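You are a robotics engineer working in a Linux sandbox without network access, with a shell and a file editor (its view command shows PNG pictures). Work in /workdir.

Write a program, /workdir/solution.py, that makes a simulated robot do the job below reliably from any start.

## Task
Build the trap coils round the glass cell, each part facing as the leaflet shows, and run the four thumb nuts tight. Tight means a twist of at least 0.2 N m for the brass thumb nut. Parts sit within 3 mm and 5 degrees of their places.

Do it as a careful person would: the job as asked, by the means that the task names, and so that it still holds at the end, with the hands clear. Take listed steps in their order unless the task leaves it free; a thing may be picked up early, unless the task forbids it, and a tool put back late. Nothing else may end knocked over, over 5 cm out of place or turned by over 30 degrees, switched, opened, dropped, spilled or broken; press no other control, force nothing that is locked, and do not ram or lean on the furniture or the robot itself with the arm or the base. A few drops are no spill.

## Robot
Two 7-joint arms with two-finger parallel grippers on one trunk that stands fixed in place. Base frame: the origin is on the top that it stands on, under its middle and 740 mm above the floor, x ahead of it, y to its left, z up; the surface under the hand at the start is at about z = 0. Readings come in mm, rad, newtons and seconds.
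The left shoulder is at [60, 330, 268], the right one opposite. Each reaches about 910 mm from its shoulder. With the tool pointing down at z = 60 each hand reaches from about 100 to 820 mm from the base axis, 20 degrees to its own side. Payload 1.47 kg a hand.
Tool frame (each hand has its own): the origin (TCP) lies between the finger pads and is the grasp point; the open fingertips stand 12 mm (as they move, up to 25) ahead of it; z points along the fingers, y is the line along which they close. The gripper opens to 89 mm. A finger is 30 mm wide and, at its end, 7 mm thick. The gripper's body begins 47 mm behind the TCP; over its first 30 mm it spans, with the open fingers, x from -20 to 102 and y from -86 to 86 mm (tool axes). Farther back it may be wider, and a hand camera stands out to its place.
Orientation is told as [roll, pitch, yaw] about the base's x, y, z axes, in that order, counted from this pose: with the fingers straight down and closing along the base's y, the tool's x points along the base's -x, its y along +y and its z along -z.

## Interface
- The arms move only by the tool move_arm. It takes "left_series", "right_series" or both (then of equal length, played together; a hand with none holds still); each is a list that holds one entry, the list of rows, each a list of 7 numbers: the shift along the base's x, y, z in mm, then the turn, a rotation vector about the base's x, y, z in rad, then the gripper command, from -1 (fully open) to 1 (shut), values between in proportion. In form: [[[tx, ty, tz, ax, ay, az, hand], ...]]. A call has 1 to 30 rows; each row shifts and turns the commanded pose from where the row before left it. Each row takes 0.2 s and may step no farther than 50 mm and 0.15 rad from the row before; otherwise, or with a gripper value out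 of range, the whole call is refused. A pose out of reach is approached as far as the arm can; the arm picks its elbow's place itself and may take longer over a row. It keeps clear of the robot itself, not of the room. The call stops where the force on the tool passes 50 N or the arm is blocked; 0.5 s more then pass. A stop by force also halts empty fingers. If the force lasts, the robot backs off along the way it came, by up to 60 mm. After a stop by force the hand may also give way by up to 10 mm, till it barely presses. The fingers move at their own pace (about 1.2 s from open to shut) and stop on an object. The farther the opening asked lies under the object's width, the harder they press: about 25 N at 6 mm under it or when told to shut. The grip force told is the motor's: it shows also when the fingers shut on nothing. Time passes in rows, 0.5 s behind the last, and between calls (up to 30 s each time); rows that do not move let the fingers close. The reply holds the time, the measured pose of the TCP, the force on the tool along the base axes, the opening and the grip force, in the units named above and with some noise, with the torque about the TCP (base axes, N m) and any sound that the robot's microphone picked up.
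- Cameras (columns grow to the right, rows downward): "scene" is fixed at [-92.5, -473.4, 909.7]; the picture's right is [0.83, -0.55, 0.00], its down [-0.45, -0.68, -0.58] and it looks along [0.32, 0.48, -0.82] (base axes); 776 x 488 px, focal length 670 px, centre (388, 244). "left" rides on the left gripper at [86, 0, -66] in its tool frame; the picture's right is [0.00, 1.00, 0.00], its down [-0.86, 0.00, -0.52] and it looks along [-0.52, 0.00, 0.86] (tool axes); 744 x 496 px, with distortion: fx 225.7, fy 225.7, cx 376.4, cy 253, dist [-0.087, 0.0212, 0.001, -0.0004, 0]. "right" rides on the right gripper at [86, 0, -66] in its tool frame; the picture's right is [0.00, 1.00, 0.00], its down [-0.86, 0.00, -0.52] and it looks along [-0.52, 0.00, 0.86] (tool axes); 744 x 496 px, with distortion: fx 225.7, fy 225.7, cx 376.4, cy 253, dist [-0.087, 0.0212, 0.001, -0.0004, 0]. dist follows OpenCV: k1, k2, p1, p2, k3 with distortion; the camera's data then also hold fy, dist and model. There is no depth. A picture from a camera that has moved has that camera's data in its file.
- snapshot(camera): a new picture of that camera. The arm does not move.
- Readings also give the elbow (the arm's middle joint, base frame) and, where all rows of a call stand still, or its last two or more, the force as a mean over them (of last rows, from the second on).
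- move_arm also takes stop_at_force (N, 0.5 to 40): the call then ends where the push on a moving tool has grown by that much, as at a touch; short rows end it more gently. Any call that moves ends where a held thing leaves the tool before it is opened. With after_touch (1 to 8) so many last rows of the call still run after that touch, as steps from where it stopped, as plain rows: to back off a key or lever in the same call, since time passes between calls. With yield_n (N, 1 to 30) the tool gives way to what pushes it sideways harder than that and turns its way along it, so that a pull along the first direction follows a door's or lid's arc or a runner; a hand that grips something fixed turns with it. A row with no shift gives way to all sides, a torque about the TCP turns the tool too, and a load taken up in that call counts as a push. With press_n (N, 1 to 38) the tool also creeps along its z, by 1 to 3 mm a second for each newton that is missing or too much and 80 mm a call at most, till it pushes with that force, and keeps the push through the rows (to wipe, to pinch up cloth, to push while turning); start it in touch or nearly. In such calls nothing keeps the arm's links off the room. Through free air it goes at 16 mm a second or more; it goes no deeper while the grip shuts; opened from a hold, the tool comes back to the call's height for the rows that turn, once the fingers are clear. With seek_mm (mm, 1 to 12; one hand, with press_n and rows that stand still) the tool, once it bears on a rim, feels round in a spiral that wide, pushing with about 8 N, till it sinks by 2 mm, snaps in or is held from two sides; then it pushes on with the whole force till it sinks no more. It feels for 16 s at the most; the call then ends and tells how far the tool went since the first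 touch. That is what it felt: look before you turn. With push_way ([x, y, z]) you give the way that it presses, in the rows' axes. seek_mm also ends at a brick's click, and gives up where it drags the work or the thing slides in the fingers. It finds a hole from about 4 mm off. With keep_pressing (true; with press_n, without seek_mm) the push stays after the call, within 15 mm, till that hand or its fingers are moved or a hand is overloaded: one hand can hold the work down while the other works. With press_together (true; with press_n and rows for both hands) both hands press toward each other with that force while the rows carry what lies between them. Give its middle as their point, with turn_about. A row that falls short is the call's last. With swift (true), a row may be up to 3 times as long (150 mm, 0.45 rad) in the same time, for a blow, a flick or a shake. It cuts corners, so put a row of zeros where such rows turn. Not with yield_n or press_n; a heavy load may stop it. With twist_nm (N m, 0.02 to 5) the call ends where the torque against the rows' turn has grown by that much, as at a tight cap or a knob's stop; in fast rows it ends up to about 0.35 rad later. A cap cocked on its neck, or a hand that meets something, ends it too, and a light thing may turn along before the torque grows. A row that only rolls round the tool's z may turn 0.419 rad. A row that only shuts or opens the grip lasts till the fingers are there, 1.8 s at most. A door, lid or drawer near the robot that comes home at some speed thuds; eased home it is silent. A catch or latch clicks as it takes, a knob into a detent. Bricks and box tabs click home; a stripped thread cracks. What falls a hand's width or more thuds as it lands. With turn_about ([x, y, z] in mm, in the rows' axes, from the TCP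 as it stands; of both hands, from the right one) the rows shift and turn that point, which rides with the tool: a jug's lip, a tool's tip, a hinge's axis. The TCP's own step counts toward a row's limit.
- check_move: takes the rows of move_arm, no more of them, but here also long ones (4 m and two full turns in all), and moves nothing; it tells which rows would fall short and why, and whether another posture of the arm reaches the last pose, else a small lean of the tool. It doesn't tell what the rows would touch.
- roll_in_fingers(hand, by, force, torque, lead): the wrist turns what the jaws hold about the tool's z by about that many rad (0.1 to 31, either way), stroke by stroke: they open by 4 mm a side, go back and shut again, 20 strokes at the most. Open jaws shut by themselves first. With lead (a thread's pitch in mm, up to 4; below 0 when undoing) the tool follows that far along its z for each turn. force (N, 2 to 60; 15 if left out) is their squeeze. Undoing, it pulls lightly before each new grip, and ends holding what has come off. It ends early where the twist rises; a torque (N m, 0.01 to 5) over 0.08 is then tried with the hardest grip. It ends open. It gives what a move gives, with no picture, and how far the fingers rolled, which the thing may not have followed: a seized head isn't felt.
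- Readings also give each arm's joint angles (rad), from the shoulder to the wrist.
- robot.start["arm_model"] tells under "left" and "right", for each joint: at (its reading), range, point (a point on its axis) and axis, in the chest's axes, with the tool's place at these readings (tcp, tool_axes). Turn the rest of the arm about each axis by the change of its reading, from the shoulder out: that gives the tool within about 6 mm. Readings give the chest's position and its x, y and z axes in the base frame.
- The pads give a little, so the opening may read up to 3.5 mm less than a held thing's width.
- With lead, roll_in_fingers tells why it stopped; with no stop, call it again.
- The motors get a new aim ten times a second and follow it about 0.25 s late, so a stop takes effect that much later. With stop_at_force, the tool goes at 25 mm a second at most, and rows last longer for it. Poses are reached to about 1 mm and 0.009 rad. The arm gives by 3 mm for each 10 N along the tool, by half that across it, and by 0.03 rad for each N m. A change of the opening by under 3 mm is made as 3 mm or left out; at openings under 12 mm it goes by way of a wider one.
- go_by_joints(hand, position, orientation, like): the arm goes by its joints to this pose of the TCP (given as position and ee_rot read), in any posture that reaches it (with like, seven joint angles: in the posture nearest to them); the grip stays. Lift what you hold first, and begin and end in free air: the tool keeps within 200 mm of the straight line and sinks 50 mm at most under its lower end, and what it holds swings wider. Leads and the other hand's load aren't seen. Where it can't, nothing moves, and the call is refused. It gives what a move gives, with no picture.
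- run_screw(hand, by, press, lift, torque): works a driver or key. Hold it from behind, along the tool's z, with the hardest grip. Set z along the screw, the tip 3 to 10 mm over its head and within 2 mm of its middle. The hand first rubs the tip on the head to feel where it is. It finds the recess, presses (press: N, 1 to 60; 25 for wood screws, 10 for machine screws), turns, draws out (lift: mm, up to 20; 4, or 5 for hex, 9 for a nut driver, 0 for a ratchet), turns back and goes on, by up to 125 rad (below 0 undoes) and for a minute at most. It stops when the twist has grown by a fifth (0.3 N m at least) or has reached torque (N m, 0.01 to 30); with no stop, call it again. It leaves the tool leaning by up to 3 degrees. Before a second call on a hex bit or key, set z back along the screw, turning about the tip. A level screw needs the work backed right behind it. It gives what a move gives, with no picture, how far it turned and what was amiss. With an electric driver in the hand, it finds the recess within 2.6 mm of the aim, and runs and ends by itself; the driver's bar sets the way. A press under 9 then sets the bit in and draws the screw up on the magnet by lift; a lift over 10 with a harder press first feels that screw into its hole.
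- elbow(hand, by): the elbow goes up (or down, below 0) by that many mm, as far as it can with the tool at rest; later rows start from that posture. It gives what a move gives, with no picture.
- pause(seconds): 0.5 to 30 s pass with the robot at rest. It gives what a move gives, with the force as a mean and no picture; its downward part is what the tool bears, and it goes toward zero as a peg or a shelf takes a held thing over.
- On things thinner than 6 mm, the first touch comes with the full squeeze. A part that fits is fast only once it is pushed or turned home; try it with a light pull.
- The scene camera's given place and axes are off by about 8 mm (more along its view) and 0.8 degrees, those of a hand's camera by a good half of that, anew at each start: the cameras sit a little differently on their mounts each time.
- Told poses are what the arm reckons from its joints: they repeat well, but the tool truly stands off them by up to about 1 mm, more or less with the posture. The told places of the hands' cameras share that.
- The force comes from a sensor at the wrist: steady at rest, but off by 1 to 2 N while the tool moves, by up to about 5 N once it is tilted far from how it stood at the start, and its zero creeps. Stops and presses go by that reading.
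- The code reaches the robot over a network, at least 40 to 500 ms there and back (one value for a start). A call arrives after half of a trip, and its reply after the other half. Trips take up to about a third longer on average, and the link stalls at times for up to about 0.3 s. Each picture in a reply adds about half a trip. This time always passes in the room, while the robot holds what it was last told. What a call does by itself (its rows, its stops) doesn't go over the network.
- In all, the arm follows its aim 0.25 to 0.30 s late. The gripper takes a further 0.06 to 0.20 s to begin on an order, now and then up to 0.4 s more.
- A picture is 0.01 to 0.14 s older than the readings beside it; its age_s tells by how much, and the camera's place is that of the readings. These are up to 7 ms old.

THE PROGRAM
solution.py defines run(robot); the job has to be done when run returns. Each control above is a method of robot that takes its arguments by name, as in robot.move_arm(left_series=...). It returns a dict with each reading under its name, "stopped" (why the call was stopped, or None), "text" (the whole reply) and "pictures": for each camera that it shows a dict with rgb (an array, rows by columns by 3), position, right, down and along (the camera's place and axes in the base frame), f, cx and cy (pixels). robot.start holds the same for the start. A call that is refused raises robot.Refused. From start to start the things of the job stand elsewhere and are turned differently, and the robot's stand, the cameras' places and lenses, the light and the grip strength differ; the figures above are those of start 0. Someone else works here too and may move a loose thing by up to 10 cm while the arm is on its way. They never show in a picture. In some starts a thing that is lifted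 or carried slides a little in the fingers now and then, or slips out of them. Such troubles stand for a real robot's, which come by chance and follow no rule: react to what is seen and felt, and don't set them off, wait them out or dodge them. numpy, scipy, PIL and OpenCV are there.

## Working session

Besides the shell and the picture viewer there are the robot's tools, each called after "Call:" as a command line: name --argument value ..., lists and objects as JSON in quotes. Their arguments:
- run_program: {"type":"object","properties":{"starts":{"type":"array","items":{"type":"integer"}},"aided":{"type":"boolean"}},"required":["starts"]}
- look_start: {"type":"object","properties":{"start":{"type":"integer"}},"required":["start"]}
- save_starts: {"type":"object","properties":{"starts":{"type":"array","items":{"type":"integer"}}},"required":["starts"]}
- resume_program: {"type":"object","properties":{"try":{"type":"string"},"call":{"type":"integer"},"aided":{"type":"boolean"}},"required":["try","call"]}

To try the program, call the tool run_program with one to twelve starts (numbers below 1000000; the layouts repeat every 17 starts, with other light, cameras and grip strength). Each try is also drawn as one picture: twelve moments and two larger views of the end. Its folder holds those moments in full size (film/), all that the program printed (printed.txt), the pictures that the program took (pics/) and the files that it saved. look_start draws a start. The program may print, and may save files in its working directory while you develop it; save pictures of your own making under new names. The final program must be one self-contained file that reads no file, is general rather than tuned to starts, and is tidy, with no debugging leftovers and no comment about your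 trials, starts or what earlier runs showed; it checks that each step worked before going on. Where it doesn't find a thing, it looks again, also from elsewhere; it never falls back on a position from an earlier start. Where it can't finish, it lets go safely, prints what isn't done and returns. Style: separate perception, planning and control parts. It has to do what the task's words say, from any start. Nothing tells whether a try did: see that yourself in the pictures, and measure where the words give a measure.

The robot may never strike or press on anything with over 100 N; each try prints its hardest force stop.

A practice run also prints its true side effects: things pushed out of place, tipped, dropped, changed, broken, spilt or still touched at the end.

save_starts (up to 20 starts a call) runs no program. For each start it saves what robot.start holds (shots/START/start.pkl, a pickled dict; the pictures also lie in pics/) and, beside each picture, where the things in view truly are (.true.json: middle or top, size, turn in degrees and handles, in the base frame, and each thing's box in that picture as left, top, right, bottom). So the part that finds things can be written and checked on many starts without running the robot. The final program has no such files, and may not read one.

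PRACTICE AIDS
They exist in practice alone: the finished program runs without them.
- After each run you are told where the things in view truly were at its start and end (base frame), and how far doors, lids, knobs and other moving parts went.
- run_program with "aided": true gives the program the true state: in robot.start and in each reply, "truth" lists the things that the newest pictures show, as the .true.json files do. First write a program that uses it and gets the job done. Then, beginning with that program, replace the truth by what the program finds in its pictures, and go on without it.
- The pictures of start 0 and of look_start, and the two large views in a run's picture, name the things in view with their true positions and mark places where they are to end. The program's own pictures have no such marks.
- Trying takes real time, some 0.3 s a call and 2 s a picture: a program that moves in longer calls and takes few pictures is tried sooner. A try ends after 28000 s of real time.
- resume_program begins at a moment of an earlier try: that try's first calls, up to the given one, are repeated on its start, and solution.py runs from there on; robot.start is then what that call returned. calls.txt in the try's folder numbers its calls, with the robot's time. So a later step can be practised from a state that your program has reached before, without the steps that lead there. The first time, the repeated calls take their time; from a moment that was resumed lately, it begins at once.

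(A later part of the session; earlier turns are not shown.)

Call:
run_program --starts '[34,36,38,39,40,42,44,46,47,48,49,50]' --aided true

```text
start 34: the program ran to its end; ended at 1699 s after 618 calls; force stops 0; side effects: none; picture: runs/019_start34/film.png
truly, at the start (base frame, mm): coil stand middle [380.0, 109.0, 57.0], turned -9.0 degrees; copper cooling plate middle [80.0, 182.0, 4.0], turned 101.0 degrees; red coil middle [269.0, -69.0, 10.0], turned -95.0 degrees; glass vacuum cell middle [218.0, 98.0, 22.0], turned 24.0 degrees; blue coil middle [401.0, -70.0, 10.0], turned 3.0 degrees; copper cooling plate middle [363.0, 339.0, 4.0], turned 67.0 degrees; black spacer middle [103.0, -45.0, 29.0], turned 155.0 degrees; black spacer middle [397.0, -159.0, 29.0], turned -152.0 degrees; black spacer middle [400.0, -335.0, 7.0], turned 179.0 degrees; black spacer middle [305.0, -331.0, 29.0], turned -25.0 degrees; brass thumb nut middle [134.0, -88.0, 8.0], turned 5.0 degrees; brass thumb nut middle [290.0, -164.0, 8.0], turned 22.0 degrees; brass thumb nut middle [235.0, -305.0, 11.0], turned -122.0 degrees; brass thumb nut middle [374.0, -233.0, 16.0], turned -155.0 degrees; coil leaflet middle [605.0, 113.0, 133.0], turned -88.0 degrees; peg board middle [340.0, -245.0, 12.0], turned -90.0 degrees
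truly, at the end (base frame, mm): coil stand middle [380.0, 109.0, 57.0], turned -9.0 degrees; copper cooling plate middle [371.0, 89.0, 101.0], turned -10.0 degrees; red coil middle [381.0, 87.0, 38.0], turned -9.0 degrees; glass vacuum cell middle [383.0, 126.0, 73.0], turned -10.0 degrees; blue coil middle [382.0, 87.0, 87.0], turned -9.0 degrees; copper cooling plate middle [371.0, 89.0, 25.0], turned -9.0 degrees; black spacer middle [331.0, 55.0, 63.0], turned -168.0 degrees; black spacer middle [345.0, 134.0, 63.0], turned 168.0 degrees; black spacer middle [423.0, 121.0, 63.0], turned 59.0 degrees; black spacer middle [410.0, 42.0, 63.0], turned 100.0 degrees; brass thumb nut middle [410.0, 42.0, 112.0], turned 4.0 degrees; brass thumb nut middle [331.0, 55.0, 112.0], turned 41.0 degrees; brass thumb nut middle [423.0, 121.0, 112.0], turned -161.0 degrees; brass thumb nut middle [344.0, 134.0, 112.0], turned 179.0 degrees; splitter cube middle [239.0, -832.0, 45.0], turned -90.0 degrees; mirror mount middle [171.0, -832.0, 49.0], turned -90.0 degrees
1695 The trap coils are built and the four thumb nuts are tight.

start 36: the program ran to its end; ended at 1578 s after 563 calls; force stops 1, the hardest at 60 N; side effects: none; picture: runs/019_start36/film.png
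truly, at the start (base frame, mm): coil stand middle [298.0, 18.0, 57.0], turned -85.0 degrees; copper cooling plate middle [241.0, 238.0, 4.0], turned -69.0 degrees; red coil middle [100.0, -133.0, 10.0], turned -40.0 degrees; glass vacuum cell middle [358.0, 368.0, 22.0], turned -165.0 degrees; blue coil middle [288.0, -156.0, 10.0], turned 117.0 degrees; copper cooling plate middle [387.0, 177.0, 4.0], turned -83.0 degrees; black spacer middle [218.0, -307.0, 37.0], turned -38.0 degrees; black spacer middle [274.0, -423.0, 7.0], turned 173.0 degrees; black spacer middle [256.0, -427.0, 29.0], turned 40.0 degrees; black spacer middle [275.0, -300.0, 37.0], turned -129.0 degrees; brass thumb nut middle [602.0, -390.0, 8.0], turned -51.0 degrees; brass thumb nut middle [396.0, -244.0, 8.0], turned 141.0 degrees; brass thumb nut middle [430.0, -481.0, 8.0], turned 179.0 degrees; brass thumb nut middle [496.0, -240.0, 8.0], turned 120.0 degrees; coil leaflet middle [577.0, 42.0, 133.0], turned -88.0 degrees; peg board middle [247.0, -325.0, 12.0], turned -100.0 degrees
truly, at the end (base frame, mm): coil stand middle [298.0, 18.0, 57.0], turned -85.0 degrees; copper cooling plate middle [277.0, 23.0, 101.0], turned -85.0 degrees; red coil middle [277.0, 12.0, 38.0], turned -85.0 degrees; glass vacuum cell middle [316.0, 20.0, 70.0], turned -85.0 degrees; blue coil middle [278.0, 12.0, 87.0], turned -85.0 degrees; copper cooling plate middle [277.0, 22.0, 25.0], turned -85.0 degrees; black spacer middle [321.0, -20.0, 63.0], turned -108.0 degrees; black spacer middle [241.0, -27.0, 63.0], turned 132.0 degrees; brass thumb nut middle [234.0, 53.0, 112.0], turned -15.0 degrees; brass thumb nut middle [241.0, -27.0, 112.0], turned 162.0 degrees; brass thumb nut middle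 [321.0, -20.0, 112.0], turned -144.0 degrees; brass thumb nut middle [314.0, 60.0, 112.0], turned 123.0 degrees; peg board middle [247.0, -325.0, 12.0], turned -100.0 degrees
971 Thumb nut: the fingers didn't close on it.
981 One view is left out: the right hand was stopped on its way.
986 One view is left out: the right hand was stopped on its way.
1574 The trap coils are built and the four thumb nuts are tight.

start 38: the program ran to its end; ended at 1833 s after 638 calls; force stops 0; side effects: none; picture: runs/019_start38/film.png
truly, at the start (base frame, mm): coil stand middle [385.0, 97.0, 57.0], turned -90.0 degrees; copper cooling plate middle [228.0, 279.0, 4.0], turned 11.0 degrees; red coil middle [276.0, -92.0, 10.0], turned -75.0 degrees; glass vacuum cell middle [248.0, 458.0, 22.0], turned 83.0 degrees; blue coil middle [430.0, -77.0, 10.0], turned -134.0 degrees; copper cooling plate middle [405.0, 345.0, 4.0], turned -92.0 degrees; black spacer middle [399.0, -294.0, 37.0], turned -158.0 degrees; black spacer middle [184.0, -172.0, 29.0], turned -98.0 degrees; black spacer middle [250.0, -334.0, 29.0], turned -23.0 degrees; black spacer middle [448.0, -351.0, 29.0], turned 1.0 degrees; brass thumb nut middle [185.0, 74.0, 8.0], turned -90.0 degrees; brass thumb nut middle [415.0, -225.0, 16.0], turned -13.0 degrees; brass thumb nut middle [128.0, -227.0, 8.0], turned -53.0 degrees; brass thumb nut middle [238.0, -203.0, 8.0], turned -78.0 degrees; coil leaflet middle [619.0, 90.0, 133.0], turned -90.0 degrees; peg board middle [390.0, -243.0, 12.0], turned -94.0 degrees
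truly, at the end (base frame, mm): coil stand middle [385.0, 96.0, 57.0], turned -90.0 degrees; copper cooling plate middle [364.0, 103.0, 101.0], turned -89.0 degrees; red coil middle [364.0, 92.0, 38.0], turned -89.0 degrees; glass vacuum cell middle [402.0, 96.0, 70.0], turned -90.0 degrees; blue coil middle [364.0, 92.0, 87.0], turned -90.0 degrees; copper cooling plate middle [364.0, 103.0, 25.0], turned -89.0 degrees; black spacer middle [404.0, 137.0, 63.0], turned -68.0 degrees; black spacer middle [324.0, 136.0, 63.0], turned -37.0 degrees; black spacer middle [404.0, 57.0, 63.0], turned 67.0 degrees; black spacer middle [324.0, 57.0, 63.0], turned 62.0 degrees; brass thumb nut middle [324.0, 56.0, 112.0], turned -111.0 degrees; brass thumb nut middle [323.0, 136.0, 112.0], turned -56.0 degrees; brass thumb nut middle [404.0, 57.0, 112.0], turned -93.0 degrees; brass thumb nut middle [403.0, 137.0, 112.0], turned -80.0 degrees; splitter cube middle [239.0, -832.0, 45.0], turned -90.0 degrees; mirror mount middle [171.0, -832.0, 49.0], turned -90.0 degrees
236 Glass cell: things are no longer where they were.
463 Spacer: the fingers came down on something.
1104 Thumb nut: it slipped out of the fingers.
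1366 Thumb nut: it slipped out of the fingers.
1827 The trap coils are built and the four thumb nuts are tight.

start 39: the program ran to its end; ended at 1575 s after 849 calls; force stops 0; side effects: none; picture: runs/019_start39/film.png
truly, at the start (base frame, mm): coil stand middle [321.0, -72.0, 57.0], turned -174.0 degrees; copper cooling plate middle [142.0, -18.0, 4.0], turned 58.0 degrees; red coil middle [292.0, -291.0, 10.0], turned -89.0 degrees; glass vacuum cell middle [430.0, 190.0, 22.0], turned 35.0 degrees; blue coil middle [435.0, -275.0, 10.0], turned -63.0 degrees; copper cooling plate middle [313.0, 130.0, 4.0], turned -90.0 degrees; black spacer middle [502.0, -375.0, 29.0], turned 147.0 degrees; black spacer middle [167.0, -492.0, 29.0], turned 139.0 degrees; black spacer middle [245.0, -491.0, 37.0], turned -11.0 degrees; black spacer middle [178.0, -237.0, 29.0], turned 103.0 degrees; brass thumb nut middle [378.0, -528.0, 8.0], turned -85.0 degrees; brass thumb nut middle [136.0, -432.0, 8.0], turned 48.0 degrees; brass thumb nut middle [399.0, -382.0, 9.0], turned -97.0 degrees; brass thumb nut middle [552.0, -420.0, 8.0], turned -157.0 degrees; coil leaflet middle [619.0, -110.0, 133.0], turned -90.0 degrees; peg board middle [340.0, -445.0, 12.0], turned -90.0 degrees
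truly, at the end (base frame, mm): coil stand middle [321.0, -72.0, 57.0], turned -174.0 degrees; copper cooling plate middle [325.0, -51.0, 101.0], turned -174.0 degrees; red coil middle [315.0, -51.0, 39.0], turned -174.0 degrees; glass vacuum cell middle [322.0, -90.0, 70.0], turned -174.0 degrees; blue coil middle [315.0, -52.0, 87.0], turned -174.0 degrees; copper cooling plate middle [325.0, -51.0, 25.0], turned -174.0 degrees; black spacer middle [363.0, -87.0, 63.0], turned 168.0 degrees; black spacer middle [354.0, -8.0, 63.0], turned -109.0 degrees; black spacer middle [275.0, -15.0, 63.0], turned 9.0 degrees; black spacer middle [283.0, -95.0, 63.0], turned 61.0 degrees; brass thumb nut middle [362.0, -87.0, 112.0], turned 21.0 degrees; brass thumb nut middle [350.0, -13.0, 118.0], turned -178.0 degrees; brass thumb nut middle [399.0, -382.0, 9.0], turned -97.0 degrees; brass thumb nut middle [274.0, -16.0, 112.0], turned -114.0 degrees; peg board middle [340.0, -445.0, 12.0], turned -90.0 degrees; scrap tray middle [275.0, 820.0, 13.0], turned -90.0 degrees
235 Glass cell: things are no longer where they were.
392 Glass cell: it doesn't go on.
562 Glass cell: it doesn't go on.
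901 Blue coil: it slipped out of the fingers.
980 Copper plate: it slipped out of the fingers.
1492 Thumb nut: it slipped out of the fingers.
1565 Thumb nut: it has shifted in the fingers.
1565 Thumb nut: there is no place to put it down.
1565 Thumb nut: there is no place to put it down.
1565 Thumb nut: there is no place to put it down.
1565 Thumb nut: there is no place to put it down.
1565 Thumb nut: there is no place to put it down.
1565 Not finished, since all attempts with a thumb nut failed. Not done: mounting a thumb nut, mounting a thumb nut, making sure that 4 of the nuts are tight.

start 40: the program ran to its end; ended at 1801 s after 564 calls; force stops 0; side effects: none; picture: runs/019_start40/film.png
truly, at the start (base frame, mm): coil stand middle [333.0, 114.0, 57.0], turned -85.0 degrees; copper cooling plate middle [239.0, 319.0, 4.0], turned -53.0 degrees; red coil middle [219.0, -85.0, 10.0], turned 11.0 degrees; glass vacuum cell middle [369.0, 473.0, 22.0], turned 87.0 degrees; blue coil middle [368.0, -65.0, 10.0], turned -88.0 degrees; copper cooling plate middle [418.0, 300.0, 4.0], turned 33.0 degrees; black spacer middle [514.0, -201.0, 29.0], turned 21.0 degrees; black spacer middle [120.0, -159.0, 29.0], turned -179.0 degrees; black spacer middle [382.0, -162.0, 29.0], turned 142.0 degrees; black spacer middle [477.0, 59.0, 29.0], turned -10.0 degrees; brass thumb nut middle [453.0, -243.0, 11.0], turned -33.0 degrees; brass thumb nut middle [170.0, 134.0, 8.0], turned -129.0 degrees; brass thumb nut middle [195.0, -290.0, 8.0], turned 28.0 degrees; brass thumb nut middle [443.0, -166.0, 8.0], turned 136.0 degrees; coil leaflet middle [619.0, 90.0, 133.0], turned -90.0 degrees; peg board middle [340.0, -245.0, 12.0], turned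 -90.0 degrees
truly, at the end (base frame, mm): coil stand middle [333.0, 114.0, 57.0], turned -85.0 degrees; copper cooling plate middle [312.0, 117.0, 101.0], turned -86.0 degrees; red coil middle [313.0, 108.0, 38.0], turned -85.0 degrees; glass vacuum cell middle [350.0, 115.0, 73.0], turned -86.0 degrees; blue coil middle [313.0, 107.0, 87.0], turned -85.0 degrees; copper cooling plate middle [312.0, 117.0, 25.0], turned -85.0 degrees; black spacer middle [276.0, 69.0, 63.0], turned 70.0 degrees; black spacer middle [356.0, 75.0, 63.0], turned -173.0 degrees; black spacer middle [269.0, 149.0, 63.0], turned -138.0 degrees; black spacer middle [349.0, 156.0, 63.0], turned 39.0 degrees; brass thumb nut middle [355.0, 75.0, 112.0], turned -9.0 degrees; brass thumb nut middle [276.0, 69.0, 112.0], turned -177.0 degrees; brass thumb nut middle [269.0, 149.0, 112.0], turned 55.0 degrees; brass thumb nut middle [349.0, 155.0, 112.0], turned 95.0 degrees; splitter cube middle [239.0, -832.0, 45.0], turned -90.0 degrees; mirror mount middle [171.0, -832.0, 49.0], turned -90.0 degrees
503 Spacer: the fingers came down on something.
1796 The trap coils are built and the four thumb nuts are tight.

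start 42: the program ran to its end; ended at 1749 s after 704 calls; force stops 0; side effects: none; picture: runs/019_start42/film.png
truly, at the start (base frame, mm): coil stand middle [326.0, -110.0, 57.0], turned -90.0 degrees; copper cooling plate middle [161.0, -60.0, 4.0], turned -79.0 degrees; red coil middle [263.0, -264.0, 10.0], turned -86.0 degrees; glass vacuum cell middle [331.0, 335.0, 22.0], turned 132.0 degrees; blue coil middle [405.0, -275.0, 10.0], turned 98.0 degrees; copper cooling plate middle [381.0, 82.0, 4.0], turned 56.0 degrees; black spacer middle [275.0, -360.0, 29.0], turned -79.0 degrees; black spacer middle [594.0, -375.0, 29.0], turned 108.0 degrees; black spacer middle [158.0, -496.0, 29.0], turned -162.0 degrees; black spacer middle [483.0, -177.0, 29.0], turned 84.0 degrees; brass thumb nut middle [388.0, -379.0, 8.0], turned -89.0 degrees; brass thumb nut middle [296.0, -434.0, 16.0], turned 52.0 degrees; brass thumb nut middle [169.0, -220.0, 8.0], turned 1.0 degrees; coil leaflet middle [619.0, -110.0, 133.0], turned -90.0 degrees; peg board middle [352.0, -475.0, 12.0], turned -104.0 degrees
truly, at the end (base frame, mm): coil stand middle [326.0, -110.0, 57.0], turned -90.0 degrees; copper cooling plate middle [306.0, -104.0, 25.0], turned -90.0 degrees; red coil middle [305.0, -115.0, 38.0], turned -90.0 degrees; glass vacuum cell middle [345.0, -111.0, 70.0], turned -89.0 degrees; blue coil middle [306.0, -114.0, 87.0], turned -90.0 degrees; copper cooling plate middle [305.0, -104.0, 101.0], turned -89.0 degrees; black spacer middle [266.0, -150.0, 63.0], turned -23.0 degrees; black spacer middle [264.0, -70.0, 63.0], turned -53.0 degrees; black spacer middle [346.0, -150.0, 63.0], turned -28.0 degrees; black spacer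 middle [346.0, -70.0, 63.0], turned 129.0 degrees; brass thumb nut middle [345.0, -70.0, 112.0], turned -54.0 degrees; brass thumb nut middle [265.0, -151.0, 112.0], turned 91.0 degrees; brass thumb nut middle [265.0, -71.0, 112.0], turned -37.0 degrees; brass thumb nut middle [345.0, -150.0, 112.0], turned 112.0 degrees; peg board middle [352.0, -475.0, 12.0], turned -104.0 degrees; scrap tray middle [275.0, 820.0, 13.0], turned -90.0 degrees
176 Red coil: the fingers didn't close on it.
230 Red coil: things are no longer where they were.
1743 The trap coils are built and the four thumb nuts are tight.

start 44: the program ran to its end; ended at 1380 s after 515 calls; force stops 0; side effects: none; picture: runs/019_start44/film.png
truly, at the start (base frame, mm): coil stand middle [345.0, -18.0, 57.0], turned -106.0 degrees; copper cooling plate middle [279.0, 200.0, 4.0], turned -2.0 degrees; red coil middle [274.0, -211.0, 10.0], turned -102.0 degrees; glass vacuum cell middle [120.0, 74.0, 22.0], turned -1.0 degrees; blue coil middle [419.0, -188.0, 10.0], turned -88.0 degrees; copper cooling plate middle [435.0, 214.0, 4.0], turned -75.0 degrees; black spacer middle [433.0, -341.0, 37.0], turned 75.0 degrees; black spacer middle [132.0, -405.0, 29.0], turned 54.0 degrees; black spacer middle [464.0, -459.0, 29.0], turned 46.0 degrees; black spacer middle [59.0, -110.0, 29.0], turned -52.0 degrees; brass thumb nut middle [327.0, -502.0, 8.0], turned 168.0 degrees; brass thumb nut middle [597.0, -278.0, 8.0], turned -6.0 degrees; brass thumb nut middle [496.0, -364.0, 8.0], turned -100.0 degrees; brass thumb nut middle [410.0, -461.0, 8.0], turned 106.0 degrees; coil leaflet middle [619.0, -10.0, 133.0], turned -90.0 degrees; peg board middle [340.0,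 -345.0, 12.0], turned -90.0 degrees
truly, at the end (base frame, mm): coil stand middle [346.0, -18.0, 57.0], turned -106.0 degrees; copper cooling plate middle [327.0, -7.0, 101.0], turned -106.0 degrees; red coil middle [324.0, -17.0, 39.0], turned -106.0 degrees; glass vacuum cell middle [363.0, -23.0, 70.0], turned -106.0 degrees; blue coil middle [324.0, -16.0, 87.0], turned -106.0 degrees; copper cooling plate middle [327.0, -6.0, 25.0], turned -105.0 degrees; black spacer middle [276.0, -40.0, 63.0], turned 132.0 degrees; black spacer middle [352.0, -63.0, 63.0], turned -6.0 degrees; black spacer middle [375.0, 16.0, 63.0], turned 136.0 degrees; black spacer middle [298.0, 36.0, 63.0], turned 14.0 degrees; brass thumb nut middle [276.0, -40.0, 112.0], turned -127.0 degrees; brass thumb nut middle [298.0, 37.0, 112.0], turned 110.0 degrees; brass thumb nut middle [303.0, -130.0, 8.0], turned 27.0 degrees; brass thumb nut middle [375.0, 15.0, 112.0], turned 146.0 degrees; peg board middle [340.0, -345.0, 12.0], turned -90.0 degrees
397 Spacer: it slipped out of the fingers.
838 Thumb nut: it slipped out of the fingers.
1370 Thumb nut: it has shifted in the fingers.
1370 Thumb nut: there is no place to put it down.
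1370 Thumb nut: there is no place to put it down.
1370 Thumb nut: there is no place to put it down.
1370 Thumb nut: there is no place to put it down.
1370 Thumb nut: there is no place to put it down.
1370 Thumb nut: there is no place to put it down.
1370 Not finished, since all attempts with a thumb nut failed. Not done: mounting a thumb nut, making sure that 4 of the nuts are tight.

start 46: the program ran to its end; ended at 315 s after 237 calls; force stops 0; side effects: none; picture: runs/019_start46/film.png
truly, at the start (base frame, mm): coil stand middle [362.0, 108.0, 57.0], turned -178.0 degrees; copper cooling plate middle [157.0, 195.0, 4.0], turned -89.0 degrees; red coil middle [240.0, -71.0, 10.0], turned 91.0 degrees; glass vacuum cell middle [202.0, 404.0, 22.0], turned 20.0 degrees; blue coil middle [187.0, 54.0, 10.0], turned 6.0 degrees; copper cooling plate middle [406.0, 423.0, 4.0], turned 119.0 degrees; black spacer middle [345.0, -328.0, 29.0], turned -148.0 degrees; black spacer middle [459.0, -355.0, 29.0], turned 35.0 degrees; black spacer middle [376.0, -37.0, 29.0], turned 102.0 degrees; black spacer middle [218.0, -302.0, 29.0], turned -128.0 degrees; brass thumb nut middle [562.0, -217.0, 8.0], turned -3.0 degrees; brass thumb nut middle [309.0, -380.0, 8.0], turned 150.0 degrees; brass thumb nut middle [293.0, -162.0, 11.0], turned 145.0 degrees; brass thumb nut middle [344.0, -174.0, 16.0], turned 92.0 degrees; peg board middle [372.0, -217.0, 12.0], turned -87.0 degrees; coil leaflet middle [614.0, 50.0, 133.0], turned -90.0 degrees
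truly, at the end (base frame, mm): coil stand middle [362.0, 108.0, 57.0], turned -178.0 degrees; copper cooling plate middle [157.0, 195.0, 4.0], turned -89.0 degrees; red coil middle [358.0, 129.0, 39.0], turned -178.0 degrees; glass vacuum cell middle [166.0, 352.0, 22.0], turned 17.0 degrees; blue coil middle [187.0, 54.0, 10.0], turned 6.0 degrees; copper cooling plate middle [368.0, 128.0, 25.0], turned -178.0 degrees; black spacer middle [345.0, -328.0, 29.0], turned -148.0 degrees; black spacer middle [459.0, -355.0, 29.0], turned 35.0 degrees; black spacer middle [376.0, -37.0, 29.0], turned 102.0 degrees; black spacer middle [218.0, -302.0, 29.0], turned -128.0 degrees; brass thumb nut middle [562.0, -217.0, 8.0], turned -3.0 degrees; brass thumb nut middle [309.0, -380.0, 8.0], turned 150.0 degrees; brass thumb nut middle [293.0, -162.0, 11.0], turned 145.0 degrees; brass thumb nut middle [344.0, -174.0, 16.0], turned 92.0 degrees; splitter cube middle [239.0, -832.0, 45.0], turned -90.0 degrees; mirror mount middle [171.0, -832.0, 49.0], turned -90.0 degrees
209 Glass cell: things are no longer where they were.
223 Glass cell: there is no way to take it.
223 Glass cell: there is no way to take it.
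223 Glass cell: there is no way to take it.
223 Glass cell: there is no way to take it.
223 Glass cell: there is no way to take it.
223 Glass cell: there is no way to take it.
223 Glass cell: there is no way to take it.
223 Not finished, since all attempts with a glass cell failed. Not done: mounting a glass cell, mounting a spacer, mounting a spacer, mounting a spacer, mounting a spacer, mounting a blue coil, mounting a copper plate, mounting a thumb nut, mounting a thumb nut, mounting a thumb nut, mounting a thumb nut, making sure that 4 of the nuts are tight.

start 47: the program ran to its end; ended at 2017 s after 638 calls; force stops 0; side effects: none; picture: runs/019_start47/film.png
truly, at the start (base frame, mm): coil stand middle [413.0, 90.0, 57.0], turned 166.0 degrees; copper cooling plate middle [219.0, 198.0, 4.0], turned -20.0 degrees; red coil middle [275.0, -89.0, 10.0], turned -90.0 degrees; glass vacuum cell middle [393.0, 408.0, 22.0], turned 44.0 degrees; blue coil middle [419.0, -108.0, 10.0], turned -19.0 degrees; copper cooling plate middle [370.0, 278.0, 4.0], turned 173.0 degrees; black spacer middle [204.0, -252.0, 29.0], turned 29.0 degrees; black spacer middle [252.0, -314.0, 37.0], turned 24.0 degrees; black spacer middle [487.0, -293.0, 7.0], turned 85.0 degrees; black spacer middle [330.0, -239.0, 37.0], turned -27.0 degrees; brass thumb nut middle [187.0, 51.0, 8.0], turned 113.0 degrees; brass thumb nut middle [321.0, -277.0, 16.0], turned 99.0 degrees; brass thumb nut middle [269.0, -243.0, 16.0], turned -137.0 degrees; coil leaflet middle [619.0, 90.0, 133.0], turned -90.0 degrees; peg board middle [352.0, -281.0, 12.0], turned -89.0 degrees
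truly, at the end (base frame, mm): coil stand middle [413.0, 90.0, 57.0], turned 166.0 degrees; copper cooling plate middle [424.0, 108.0, 101.0], turned 166.0 degrees; red coil middle [414.0, 111.0, 38.0], turned 166.0 degrees; glass vacuum cell middle [409.0, 72.0, 70.0], turned 166.0 degrees; blue coil middle [414.0, 110.0, 87.0], turned 166.0 degrees; copper cooling plate middle [424.0, 109.0, 25.0], turned 166.0 degrees; black spacer middle [448.0, 61.0, 63.0], turned 165.0 degrees; black spacer middle [467.0, 139.0, 63.0], turned 130.0 degrees; black spacer middle [370.0, 80.0, 63.0], turned 113.0 degrees; black spacer middle [388.0, 158.0, 63.0], turned 65.0 degrees; brass thumb nut middle [389.0, 158.0, 112.0], turned 114.0 degrees; brass thumb nut middle [370.0, 81.0, 112.0], turned 172.0 degrees; brass thumb nut middle [466.0, 139.0, 112.0], turned 37.0 degrees; brass thumb nut middle [447.0, 62.0, 112.0], turned -129.0 degrees; peg board middle [351.0, -281.0, 12.0], turned -89.0 degrees; splitter cube middle [239.0, -832.0, 45.0], turned -90.0 degrees
245 Glass cell: it sticks on its way down.
269 Glass cell: things are no longer where they were.
329 Glass cell: it sticks on its way down.
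2010 The trap coils are built and the four thumb nuts are tight.

start 48: the program ran to its end; ended at 1921 s after 1097 calls; force stops 0; side effects: none; picture: runs/019_start48/film.png
truly, at the start (base frame, mm): coil stand middle [345.0, -91.0, 57.0], turned -179.0 degrees; copper cooling plate middle [142.0, 69.0, 4.0], turned 85.0 degrees; red coil middle [287.0, -310.0, 10.0], turned -85.0 degrees; glass vacuum cell middle [373.0, 268.0, 22.0], turned 26.0 degrees; blue coil middle [421.0, -321.0, 10.0], turned 179.0 degrees; copper cooling plate middle [425.0, 80.0, 4.0], turned -90.0 degrees; black spacer middle [462.0, -419.0, 29.0], turned 173.0 degrees; black spacer middle [224.0, -471.0, 37.0], turned 16.0 degrees; black spacer middle [364.0, -431.0, 37.0], turned -170.0 degrees; brass thumb nut middle [519.0, -500.0, 8.0], turned -118.0 degrees; brass thumb nut middle [423.0, -229.0, 8.0], turned -136.0 degrees; brass thumb nut middle [124.0, -435.0, 8.0], turned -156.0 degrees; coil leaflet middle [596.0, -95.0, 133.0], turned -92.0 degrees; peg board middle [312.0, -440.0, 12.0], turned -91.0 degrees
truly, at the end (base frame, mm): coil stand middle [345.0, -91.0, 57.0], turned -179.0 degrees; copper cooling plate middle [339.0, -49.0, 111.0], turned 179.0 degrees; red coil middle [340.0, -71.0, 39.0], turned -179.0 degrees; glass vacuum cell middle [345.0, -109.0, 73.0], turned -179.0 degrees; blue coil middle [341.0, -71.0, 88.0], turned -178.0 degrees; copper cooling plate middle [351.0, -70.0, 25.0], turned -179.0 degrees; black spacer middle [304.0, -31.0, 63.0], turned -170.0 degrees; black spacer middle [384.0, -29.0, 63.0], turned -122.0 degrees; black spacer middle [305.0, -112.0, 63.0], turned 122.0 degrees; black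 spacer middle [386.0, -109.0, 63.0], turned -139.0 degrees; brass thumb nut middle [519.0, -500.0, 8.0], turned -118.0 degrees; brass thumb nut middle [423.0, -229.0, 8.0], turned -136.0 degrees; brass thumb nut middle [226.0, -43.0, 8.0], turned -102.0 degrees; brass thumb nut middle [124.0, -435.0, 8.0], turned -156.0 degrees; peg board middle [312.0, -440.0, 12.0], turned -91.0 degrees; scrap tray middle [275.0, 820.0, 13.0], turned -90.0 degrees
320 Red coil: it doesn't go on.
551 Glass cell: it doesn't go on.
971 Copper plate: the fingers didn't close on it.
1016 Copper plate: it slipped out of the fingers.
1177 Copper plate: none is to be seen.
1324 Copper plate: none is to be seen.
1471 Copper plate: none is to be seen.
1620 Copper plate: none is to be seen.
1767 Copper plate: none is to be seen.
1914 Copper plate: none is to be seen.
1914 Not finished, since all attempts with a copper plate failed. Not done: mounting a copper plate, mounting a thumb nut, mounting a thumb nut, mounting a thumb nut, mounting a thumb nut, making sure that 4 of the nuts are tight.

start 49: the program ran to its end; ended at 1699 s after 725 calls; force stops 0; side effects: none; picture: runs/019_start49/film.png
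truly, at the start (base frame, mm): coil stand middle [217.0, 194.0, 57.0], turned 1.0 degrees; copper cooling plate middle [272.0, 404.0, 4.0], turned -38.0 degrees; red coil middle [286.0, 8.0, 10.0], turned -82.0 degrees; glass vacuum cell middle [232.0, 567.0, 22.0], turned 117.0 degrees; blue coil middle [428.0, -7.0, 10.0], turned -107.0 degrees; copper cooling plate middle [417.0, 343.0, 4.0], turned -85.0 degrees; black spacer middle [366.0, -171.0, 37.0], turned 178.0 degrees; black spacer middle [471.0, -97.0, 29.0], turned 2.0 degrees; black spacer middle [389.0, -278.0, 29.0], turned 14.0 degrees; brass thumb nut middle [625.0, -130.0, 8.0], turned -5.0 degrees; brass thumb nut middle [170.0, -130.0, 8.0], turned -65.0 degrees; brass thumb nut middle [511.0, -186.0, 8.0], turned -35.0 degrees; peg board middle [340.0, -145.0, 12.0], turned -90.0 degrees; coil leaflet middle [619.0, 190.0, 133.0], turned -90.0 degrees
truly, at the end (base frame, mm): coil stand middle [217.0, 194.0, 57.0], turned 1.0 degrees; copper cooling plate middle [212.0, 173.0, 101.0], turned 1.0 degrees; red coil middle [222.0, 172.0, 39.0], turned 1.0 degrees; glass vacuum cell middle [217.0, 212.0, 70.0], turned 1.0 degrees; blue coil middle [222.0, 173.0, 87.0], turned 1.0 degrees; copper cooling plate middle [212.0, 172.0, 25.0], turned 1.0 degrees; black spacer middle [177.0, 212.0, 63.0], turned 13.0 degrees; black spacer middle [256.0, 213.0, 63.0], turned 10.0 degrees; black spacer middle [258.0, 134.0, 63.0], turned 97.0 degrees; black spacer middle [178.0, 132.0, 63.0], turned 45.0 degrees; brass thumb nut middle [177.0, 212.0, 112.0], turned 151.0 degrees; brass thumb nut middle [625.0, -130.0, 8.0], turned -5.0 degrees; brass thumb nut middle [272.0, 152.0, 33.0], turned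 2.0 degrees; brass thumb nut middle [258.0, 133.0, 112.0], turned -11.0 degrees; splitter cube middle [239.0, -732.0, 45.0], turned -90.0 degrees; mirror mount middle [171.0, -732.0, 49.0], turned -90.0 degrees
254 Copper plate: it slipped out of the fingers.
528 Spacer: it sticks on its way down.
850 Spacer: it doesn't go on.
1110 Thumb nut: it is not on its seat.
1365 Thumb nut: something is in the hand's way.
1679 Thumb nut: there is no way to take it.
1679 Thumb nut: there is no way to take it.
1679 Thumb nut: there is no way to take it.
1679 Thumb nut: there is no way to take it.
1679 Thumb nut: there is no way to take it.
1679 Thumb nut: there is no way to take it.
1679 Thumb nut: there is no way to take it.
1679 Thumb nut: there is no way to take it.
1679 Not finished, since all attempts with a thumb nut failed. Not done: mounting a thumb nut, mounting a thumb nut, making sure that 4 of the nuts are tight.

start 50: the program ran to its end; ended at 606 s after 333 calls; force stops 0; side effects: none; picture: runs/019_start50/film.png
truly, at the start (base frame, mm): coil stand middle [252.0, 36.0, 57.0], turned -94.0 degrees; copper cooling plate middle [285.0, 263.0, 4.0], turned -174.0 degrees; red coil middle [171.0, -129.0, 10.0], turned -89.0 degrees; glass vacuum cell middle [387.0, 42.0, 22.0], turned 178.0 degrees; blue coil middle [317.0, -147.0, 10.0], turned 93.0 degrees; copper cooling plate middle [428.0, 340.0, 4.0], turned -79.0 degrees; black spacer middle [438.0, -332.0, 29.0], turned -35.0 degrees; black spacer middle [-10.0, -237.0, 29.0], turned -29.0 degrees; black spacer middle [274.0, -232.0, 29.0], turned -33.0 degrees; black spacer middle [66.0, -143.0, 29.0], turned -87.0 degrees; brass thumb nut middle [120.0, 59.0, 8.0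], turned 152.0 degrees; brass thumb nut middle [5.0, -189.0, 8.0], turned 110.0 degrees; brass thumb nut middle [358.0, -329.0, 8.0], turned -138.0 degrees; brass thumb nut middle [278.0, -388.0, 16.0], turned 69.0 degrees; coil leaflet middle [519.0, 40.0, 133.0], turned -90.0 degrees; peg board middle [236.0, -338.0, 12.0], turned -90.0 degrees
truly, at the end (base frame, mm): coil stand middle [252.0, 36.0, 57.0], turned -94.0 degrees; copper cooling plate middle [401.0, 392.0, 4.0], turned 0.0 degrees; red coil middle [171.0, -129.0, 10.0], turned -89.0 degrees; glass vacuum cell middle [387.0, 42.0, 22.0], turned 178.0 degrees; blue coil middle [317.0, -147.0, 10.0], turned 93.0 degrees; copper cooling plate middle [232.0, 59.0, 40.0], turned -92.0 degrees; black spacer middle [438.0, -332.0, 29.0], turned -35.0 degrees; black spacer middle [-10.0, -237.0, 29.0], turned -29.0 degrees; black spacer middle [274.0, -232.0, 29.0], turned -33.0 degrees; black spacer middle [66.0, -143.0, 29.0], turned -87.0 degrees; brass thumb nut middle [120.0, 59.0, 8.0], turned 152.0 degrees; brass thumb nut middle [5.0, -189.0, 8.0], turned 110.0 degrees; brass thumb nut middle [358.0, -329.0, 8.0], turned -138.0 degrees; brass thumb nut middle [278.0, -388.0, 16.0], turned 69.0 degrees; peg board middle [236.0, -338.0, 12.0], turned -90.0 degrees
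151 Copper plate: it slipped out of the fingers.
191 Copper plate: it slipped out of the fingers.
258 Copper plate: it sticks on its way down.
323 Copper plate: it sticks on its way down.
388 Copper plate: it sticks on its way down.
458 Copper plate: it sticks on its way down.
519 Copper plate: it sticks on its way down.
583 Copper plate: it sticks on its way down.
583 Not finished, since all attempts with a copper plate failed. Not done: mounting a copper plate, mounting a red coil, mounting a glass cell, mounting a spacer, mounting a spacer, mounting a spacer, mounting a spacer, mounting a blue coil, mounting a copper plate, mounting a thumb nut, mounting a thumb nut, mounting a thumb nut, mounting a thumb nut, making sure that 4 of the nuts are tight.
```

```bash
cd /workdir; sort -k4 -n /tmp/mon.txt | tail -2
for s in 38 39 44 48 49 50; do echo == $s; grep -B4 "slipped" runs/019_start$s/log.txt | grep -v "^--" | cut -c1-170; done
```

```text
14:19:40 Mem: 3984 3078 558 13 573 906 0.83 0.90 0.56 3/177 4047
14:19:09 Mem: 3984 3129 509 13 571 855 1.14 0.95 0.57 3/177 4035
== 38
 1100.2 c456   lower 39.3 r p[ 415.25 -225.39   39.5 ] F[-0.7  0.4 -0.6] w38.4 tw3.86
 1101.4 c457   lower 36.3 r p[ 415.45 -225.19   36.6 ] F[-0.9  0.3 -0.5] w38.4 tw3.85
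 1103.0 c458   grip 0.0 r p[ 415.35 -225.19   36.5 ] F[-0.4  0.  -0.5] w25.2 tw3.85
 1104.5 c459   ODD move_arm stopped in row 4 (right hand): the held thing left the tool; the commanded pose is now the measured one {}
 1104.5 c459 PRINT Thumb nut: it slipped out of the fingers.
 1361.5 c523   lower 32.2 r p[ 131.05 -223.09   32.7 ] F[-0.5  0.2  0.7] w38.4 tw2.38
 1362.8 c524   lower 29.2 r p[ 130.95 -223.39   29.5 ] F[-0.6  0.1  0.6] w38.4 tw2.38
 1364.4 c525   grip 0.0 r p[ 130.95 -223.29   29.5 ] F[-0.8  0.   0.7] w25.5 tw2.38
 1365.9 c526   ODD move_arm stopped in row 5 (right hand): the held thing left the tool; the commanded pose is now the measured one {}
 1365.9 c526 PRINT Thumb nut: it slipped out of the fingers.
== 39
  896.8 c625   lower 30.1 r p[ 455.77 -257.58   29.9 ] F[-0.5  0.5 -0.5] w41.2 tw5.08
  898.1 c626   lower 27.1 r p[ 456.07 -257.28   26.7 ] F[-0.5  0.5 -0.5] w41.2 tw5.08
  899.5 c627   grip 0.0 r p[ 455.77 -257.38   26.9 ] F[ 0.   0.3 -0.6] w30.5 tw5.08
  901.0 c628   ODD move_arm stopped in row 5 (right hand): the held thing left the tool; the commanded pose is now the measured one {}
  901.0 c628 PRINT Blue coil: it slipped out of the fingers.
  973.9 c670   lower 29.2 l p[165.77 -25.55  29.6 ] F[-1.   0.  -0.1] w42.5 tw2.45
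  975.2 c671   lower 26.2 l p[165.77 -25.65  26.4 ] F[-0.8 -0.3 -0.1] w42.5 tw2.47
  976.7 c672   grip 0.0 l p[165.97 -25.55  26.6 ] F[-0.5  0.4  1. ] w30.5 tw2.47
  980.4 c674   ODD move_arm stopped in row 4 (left hand): the held thing left the tool; the commanded pose is now the measured one {'heard': 'thud'}
  980.4 c674 PRINT Copper plate: it slipped out of the fingers.
 1487.9 c800   lower 32.2 r p[ 137.37 -435.08   32.2 ] F[-0.4  0.5 -0.2] w38.5 tw2.64
 1489.2 c801   lower 29.2 r p[ 137.77 -434.78   29.9 ] F[-0.5  0.5 -0.1] w38.5 tw2.64
 1490.7 c802   grip 0.0 r p[ 137.77 -434.78   29.9 ] F[-0.4  0.4  0.1] w25.2 tw2.64
 1492.1 c803   ODD move_arm stopped in row 5 (right hand): the held thing left the tool; the commanded pose is now the measured one {}
 1492.1 c803 PRINT Thumb nut: it slipped out of the fingers.
== 44
  388.9 c214   lower 65.7 r p[  58.3  -108.93   65.4 ] F[-0.3  0.1  0.8] w27.1 tw1.43
  390.1 c215   lower 62.7 r p[  57.9  -108.53   62.4 ] F[-0.3  0.2  0.7] w27.1 tw1.43
  391.7 c216   grip 0.0 r p[  58.   -108.63   62.3 ] F[-0.3  0.2  0.9] w14.9 tw1.43
  397.3 c218   ODD move_arm stopped in row 14 (right hand): the held thing left the tool; the commanded pose is now the measured one {}
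  397.3 c218 PRINT Spacer: it slipped out of the fingers.
  830.3 c378   lower 31.3 r p[ 495.6  -362.43   31.1 ] F[-0.9 -0.1  0.6] w38.3 tw3.24
  831.5 c379   lower 28.3 r p[ 495.8  -362.53   27.8 ] F[-0.7 -0.1  0.6] w38.3 tw3.24
  833.2 c380   grip 0.0 r p[ 495.8  -362.53   27.9 ] F[-0.7 -0.2  0.7] w25.7 tw3.24
  837.7 c382   ODD move_arm stopped in row 8 (right hand): the held thing left the tool; the commanded pose is now the measured one {'heard': 'thud'}
  837.7 c382 PRINT Thumb nut: it slipped out of the fingers.
== 48
 1006.5 c627   lower 29.2 r p[125.25  43.84  29.7 ] F[-0.3 -0.5 -0.3] w41.3 tw1.79
 1007.9 c628   lower 26.2 r p[124.55  43.54  26.4 ] F[-0.5 -0.2 -0.4] w41.3 tw1.82
 1009.2 c629   grip 0.0 r p[124.85  43.74  26.6 ] F[-0.4 -0.1  0.7] w33.9 tw1.82
 1016.4 c631   ODD move_arm stopped in row 21 (right hand): the held thing left the tool; the commanded pose is now the measured one {}
 1016.4 c631 PRINT Copper plate: it slipped out of the fingers.
== 49
  248.6 c111   lower 29.2 l p[392.16 334.45  28.9 ] F[0.2 0.5 0.2] w40.8 tw2.33
  250.2 c112   lower 26.2 l p[392.06 334.05  26.5 ] F[0.2 0.6 0.2] w40.8 tw2.34
  251.7 c113   grip 0.0 l p[392.06 333.65  26.8 ] F[-2.1  0.6  5.4] w30.4 tw2.34
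  253.6 c114   ODD move_arm stopped in row 6 (left hand): the held thing left the tool; the commanded pose is now the measured one {}
  253.6 c114 PRINT Copper plate: it slipped out of the fingers.
== 50
  147.0 c73   lower 29.2 l p[401.07 327.09  29.3 ] F[-0.2  0.   0. ] w40.3 tw1.77
  148.4 c74   lower 26.2 l p[400.67 326.99  25.9 ] F[-0.2  0.   0. ] w40.3 tw1.79
  149.7 c75   grip 0.0 l p[401.07 327.19  26.2 ] F[0.4 0.1 0. ] w30.4 tw1.79
  151.2 c76   ODD move_arm stopped in row 5 (left hand): the held thing left the tool; the commanded pose is now the measured one {}
  151.2 c76 PRINT Copper plate: it slipped out of the fingers.
  182.5 c94   lower 29.2 l p[395.07 321.79  29.  ] F[-0.2  0.   0.2] w41.2 tw1.81
  183.8 c95   lower 26.2 l p[394.97 321.59  25.7 ] F[-0.2  0.   0.2] w41.2 tw1.82
  185.4 c96   grip 0.0 l p[395.37 321.79  26.  ] F[-0.2  0.2  1.4] w30.4 tw1.82
  190.9 c98   ODD move_arm stopped in row 14 (left hand): the held thing left the tool; the commanded pose is now the measured one {}
  190.9 c98 PRINT Copper plate: it slipped out of the fingers.
```

```bash
cd /workdir; for s in 34 40 47 38; do echo == $s; awk '/MOVE glass/{p=1} /MOVE spacer/{p=0} p' runs/019_start$s/log.txt | cut -c9-150 | head -24; done
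```

```text
== 34
c159 MOVE glass cell [207.1  130.38  22.  ] arm 1 seat lean 0 0 twist 2.9 1.9 D173
c161   lower 99.6 l p[207.25 131.03  99.5 ] F[-0.2 -0.3  0.8] w41.2 tw2.70
c163   view 38 l p[207.35 130.93  99.8 ] F[-0.6 -0.1  0.6] w41.2 tw2.70
c163   review *glass cell [-0.82 -0.54] q0.55 | copper plate [0. 0.] q0.34
c164   settle 1 miss 0.27 l p[206.45 129.83  71.1 ] F[-0.3 -0.2  0.5] w41.2 tw2.71
c165   lower 37.6 l p[206.55 128.93  37.7 ] F[-0.2 -0.4  0.4] w41.2 tw2.72
c166   lower 34.6 l p[206.65 129.33  34.7 ] F[-0.2 -0.3  0.8] w41.2 tw2.72
c167   grip 0.0 l p[206.55 129.33  34.7 ] F[-0.2  0.   1.1] w30.0 tw2.72
c171   view 39 l p[391.75 161.23 169.9 ] F[-0.6 -0.1 -1.7] w30.0 tw1.88
c171   refit carry glass cell q0.44 d[-0.3  -0.24 -0.06] r[-0.34  0.29 -2.81]
c171   refit present stand q0.55 d[-0.01  0.01 -0.  ] r[0.   0.   1.44]
c171 INSERT glass cell seated [391.05 160.75  83.64] entry 88.6
c177   settle 6 miss 0.27 l p[391.05 160.93  91.6 ] F[-0.2 -0.4 -1.8] w30.0 tw1.89
c178   ODD move_arm stopped in row 5 (left hand): the force on the tool changed by as much as was asked; the commanded pose now lies on the ro
c178   lower 82.6 l p[390.75 160.83  88.7 ] F[-0.1 -0.1 -1.7] w30.0 tw1.89 STOP
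c180   settle 1 miss 0.07 l p[392.25 160.63  91.9 ] F[-0.6 -0.2 -1.8] w30.0 tw1.89
c181   ODD move_arm stopped in row 5 (left hand): the force on the tool changed by as much as was asked; the commanded pose now lies on the ro
c181   lower 82.6 l p[392.55 159.93  88.8 ] F[-0.3 -0.1 -1.2] w30.0 tw1.89 STOP
c183   settle 1 miss 0.29 l p[391.95 161.83  91.3 ] F[-0.2 -0.4 -1.6] w30.0 tw1.89
c184   ODD move_arm stopped in row 5 (left hand): the force on the tool changed by as much as was asked; the commanded pose now lies on the ro
c184   lower 82.6 l p[392.15 161.23  88.8 ] F[-0.5 -0.6 -1.7] w30.0 tw1.89 STOP
c186   settle 1 miss 0.13 l p[390.25 161.73  91.3 ] F[-0.3 -0.1 -1.8] w30.0 tw1.89
c187   ODD move_arm stopped in row 5 (left hand): the force on the tool changed by as much as was asked; the commanded pose now lies on the ro
c187   lower 82.6 l p[390.55 161.73  88.6 ] F[-0.6 -0.2 -1.8] w30.0 tw1.89 STOP
== 40
c125 MOVE glass cell [332.45 473.01  22.  ] arm 1 seat lean 0 0 twist 2.6 0.7 D232
c127   lower 99.6 l p[331.86 472.85  99.9 ] F[0.1 0.3 0.3] w41.3 tw2.72
c129   view 26 l p[331.86 472.85  99.6 ] F[0.2 0.2 0. ] w41.3 tw2.72
c129   review *glass cell [-0.6  -0.18] q0.46
c131   settle 2 miss 0.36 l p[331.76 473.15  71.3 ] F[0.  0.2 0.1] w41.3 tw2.70
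c132   lower 37.6 l p[331.76 473.05  37.9 ] F[0.3 0.3 0.2] w41.3 tw2.66
c133   lower 34.6 l p[331.66 472.95  34.3 ] F[0.  0.3 0.2] w41.3 tw2.65
c134   grip 0.0 l p[331.66 472.95  34.5 ] F[0.1 0.4 0.3] w30.1 tw2.65
c138   view 27 l p[385.16 116.75 169.8 ] F[ 0.2  0.2 -2.1] w30.1 tw0.69
c138   refit carry glass cell q0.29 d[0.58 0.15 0.53] r[ 0.28 -0.   -1.15]
c138   refit present stand q0.46 d[-0.04  0.1   0.  ] r[0.   0.   0.54]
c138 INSERT glass cell seated [386.67 116.61  84.03] entry 89.0
c142   settle 4 miss 0.23 l p[386.46 116.55  92.5 ] F[ 0.1  0.1 -2.1] w30.1 tw0.66
c143   ODD move_arm stopped in row 5 (left hand): the force on the tool changed by as much as was asked; the commanded pose now lies on the ro
c143   lower 83.0 l p[386.56 116.65  88.  ] F[ 0.2  0.2 -2.3] w30.1 tw0.66 STOP
c145   settle 1 miss 0.19 l p[387.86 116.65  92.  ] F[ 0.2  0.3 -2.1] w30.1 tw0.66
c146   ODD move_arm stopped in row 6 (left hand): the force on the tool changed by as much as was asked; the commanded pose now lies on the ro
c146   lower 83.0 l p[388.06 116.45  88.2 ] F[ 0.3  0.2 -2. ] w30.1 tw0.66 STOP
c149   settle 2 miss 0.19 l p[387.26 117.65  91.9 ] F[ 0.3  0.2 -1.9] w30.1 tw0.66
c150   ODD move_arm stopped in row 5 (left hand): the force on the tool changed by as much as was asked; the commanded pose now lies on the ro
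c150   lower 83.0 l p[387.16 117.75  88.2 ] F[ 0.1  0.1 -1.8] w30.1 tw0.66 STOP
c154   settle 3 miss 0.12 l p[386.06 117.85  92.1 ] F[ 0.3  0.3 -2. ] w30.1 tw0.66
c155   ODD move_arm stopped in row 6 (left hand): the force on the tool changed by as much as was asked; the commanded pose now lies on the ro
c155   lower 83.0 l p[385.96 117.75  88.2 ] F[ 0.3  0.2 -2. ] w30.1 tw0.66 STOP
== 47
c115 MOVE glass cell [368.34 432.23  22.  ] arm 1 seat lean 0 0 twist 5.1 2.0 D249
c117   lower 99.6 l p[367.86 432.62  99.4 ] F[-0.1  0.1 -0.2] w41.7 tw4.98
c119   view 26 l p[368.06 432.72  99.7 ] F[-0.1  0.   0. ] w41.7 tw4.98
c119   review *glass cell [-0.22  0.11] q0.44
c120   settle 1 miss 0.31 l p[368.16 432.52  71.4 ] F[0.2 0.  0.1] w41.7 tw5.03
c121   lower 37.6 l p[368.36 432.12  37.5 ] F[0.1 0.1 0.1] w41.7 tw5.10
c122   lower 34.6 l p[368.66 432.22  34.8 ] F[ 0.4 -0.2 -0.2] w41.7 tw5.11
c123   grip 0.0 l p[368.36 432.12  34.7 ] F[-0.4 -0.2  0. ] w30.0 tw5.11
c127   view 27 l p[399.36  36.42 170.1 ] F[-0.1  0.1 -2.4] w30.0 tw2.04
c127   refit carry glass cell q0.68 d[-1.79  0.01  1.61] r[ 0.08 -1.09 -1.22]
c127   refit present stand q0.54 d[-0.04 -0.    0.  ] r[0.   0.   0.87]
c127 INSERT glass cell seated [399.31  34.96  85.31] entry 90.3
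c128   settle 1 miss 0.30 l p[399.26  35.12  92.8 ] F[ 0.   0.1 -2.7] w30.0 tw2.15
c129   ODD move_arm stopped in row 6 (left hand): the force on the tool changed by as much as was asked; the commanded pose now lies on the ro
c129   lower 84.3 l p[399.56  34.92  88.7 ] F[-0.1  0.  -2.2] w30.0 tw2.18 STOP
c130   ODD move_arm stopped in row 2 (left hand): the force on the tool changed by as much as was asked; the commanded pose now lies on the ro
c130   lower 83.3 l p[399.86  34.72  88.9 ] F[ 0.1 -0.2 -2.7] w30.0 tw2.18 STOP
c132   ODD move_arm stopped in row 4 (left hand): the force on the tool changed by as much as was asked; the commanded pose now lies on the ro
c132   lower 83.3 l p[399.46  34.82  88.7 ] F[-0.1  0.1 -2.4] w30.0 tw2.18 STOP
c134   ODD move_arm stopped in row 5 (left hand): the force on the tool changed by as much as was asked; the commanded pose now lies on the ro
c134   lower 83.3 l p[399.66  34.72  88.6 ] F[ 0.   0.1 -2.4] w30.0 tw2.18 STOP
c136   ODD move_arm stopped in row 4 (left hand): the force on the tool changed by as much as was asked; the commanded pose now lies on the ro
c136   lower 83.3 l p[399.36  34.92  88.6 ] F[ 0.2  0.  -2. ] w30.0 tw2.18 STOP
c137 PRINT Glass cell: it sticks on its way down.
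== 38
c123 MOVE glass cell [213.38 461.8   22.  ] arm 1 seat lean 0 0 twist 5.4 3.7 D127
c126   lower 99.6 l p[213.07 461.73  99.7 ] F[ 0.4  0.6 -0.1] w41.2 tw5.04
c128   view 26 l p[213.07 461.83  99.9 ] F[ 0.4  0.5 -0.2] w41.2 tw5.04
c128   review *glass cell LOST q0.43
c128 PRINT Glass cell: things are no longer where they were.
c132   view 27 l p[175.77 493.03 220.1 ] F[ 0.2  0.7 -0.6] w88.8 tw4.72
c135   view 28 l p[252.77 492.33 220.6 ] F[-0.1  0.6 -0.3] w88.8 tw3.16
c138   view 29 l p[238.47 419.83 220.2 ] F[ 0.   0.5 -0.3] w88.8 tw1.66
c138 SEARCH [27, 28, 29] MISSING [] glass cell [213. 462.  22.] t0
c139 MOVE glass cell [213.28 461.76  22.  ] arm 1 seat lean 0 0 twist 5.4 3.7 D127
c142   lower 99.6 l p[213.17 462.03  99.6 ] F[-0.1  0.7 -0.2] w41.7 tw5.01
c144   view 30 l p[213.17 462.03  99.7 ] F[ 0.1  0.6 -0.3] w41.7 tw5.01
c144   review *glass cell [0.13 0.32] q0.42
c145   settle 1 miss 0.21 l p[213.27 462.03  72.  ] F[ 0.2  0.6 -0.3] w41.7 tw5.14
c146   lower 37.6 l p[213.37 462.43  37.6 ] F[ 0.1  0.8 -0.2] w41.7 tw5.76
c147   lower 34.6 l p[213.07 462.23  34.7 ] F[-0.1  0.3 -0.1] w41.7 tw5.76
c148   grip 0.0 l p[213.27 462.43  34.9 ] F[-0.5  0.7  0. ] w30.0 tw5.76
c152   view 31 l p[439.27  96.23 170.  ] F[ 0.   0.6 -2.8] w30.0 tw3.71
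c152   refit carry glass cell q0.63 d[-0.03  0.17 -0.02] r[-0.22 -2.72  5.43]
c152   refit present stand q0.66 d[0. 0. 0.] r[ 0.    0.   -0.13]
c152 INSERT glass cell seated [439.09  96.27  83.88] entry 88.9
c153   settle 1 miss 0.23 l p[438.97  96.33  92.1 ] F[ 0.   0.5 -2.5] w30.0 tw3.65
c154   ODD move_arm stopped in row 5 (left hand): the force on the tool changed by as much as was asked; the commanded pose now lies on the ro
c154   lower 82.9 l p[439.37  96.33  89.1 ] F[-0.1  0.7 -2.7] w30.0 tw3.64 STOP
```

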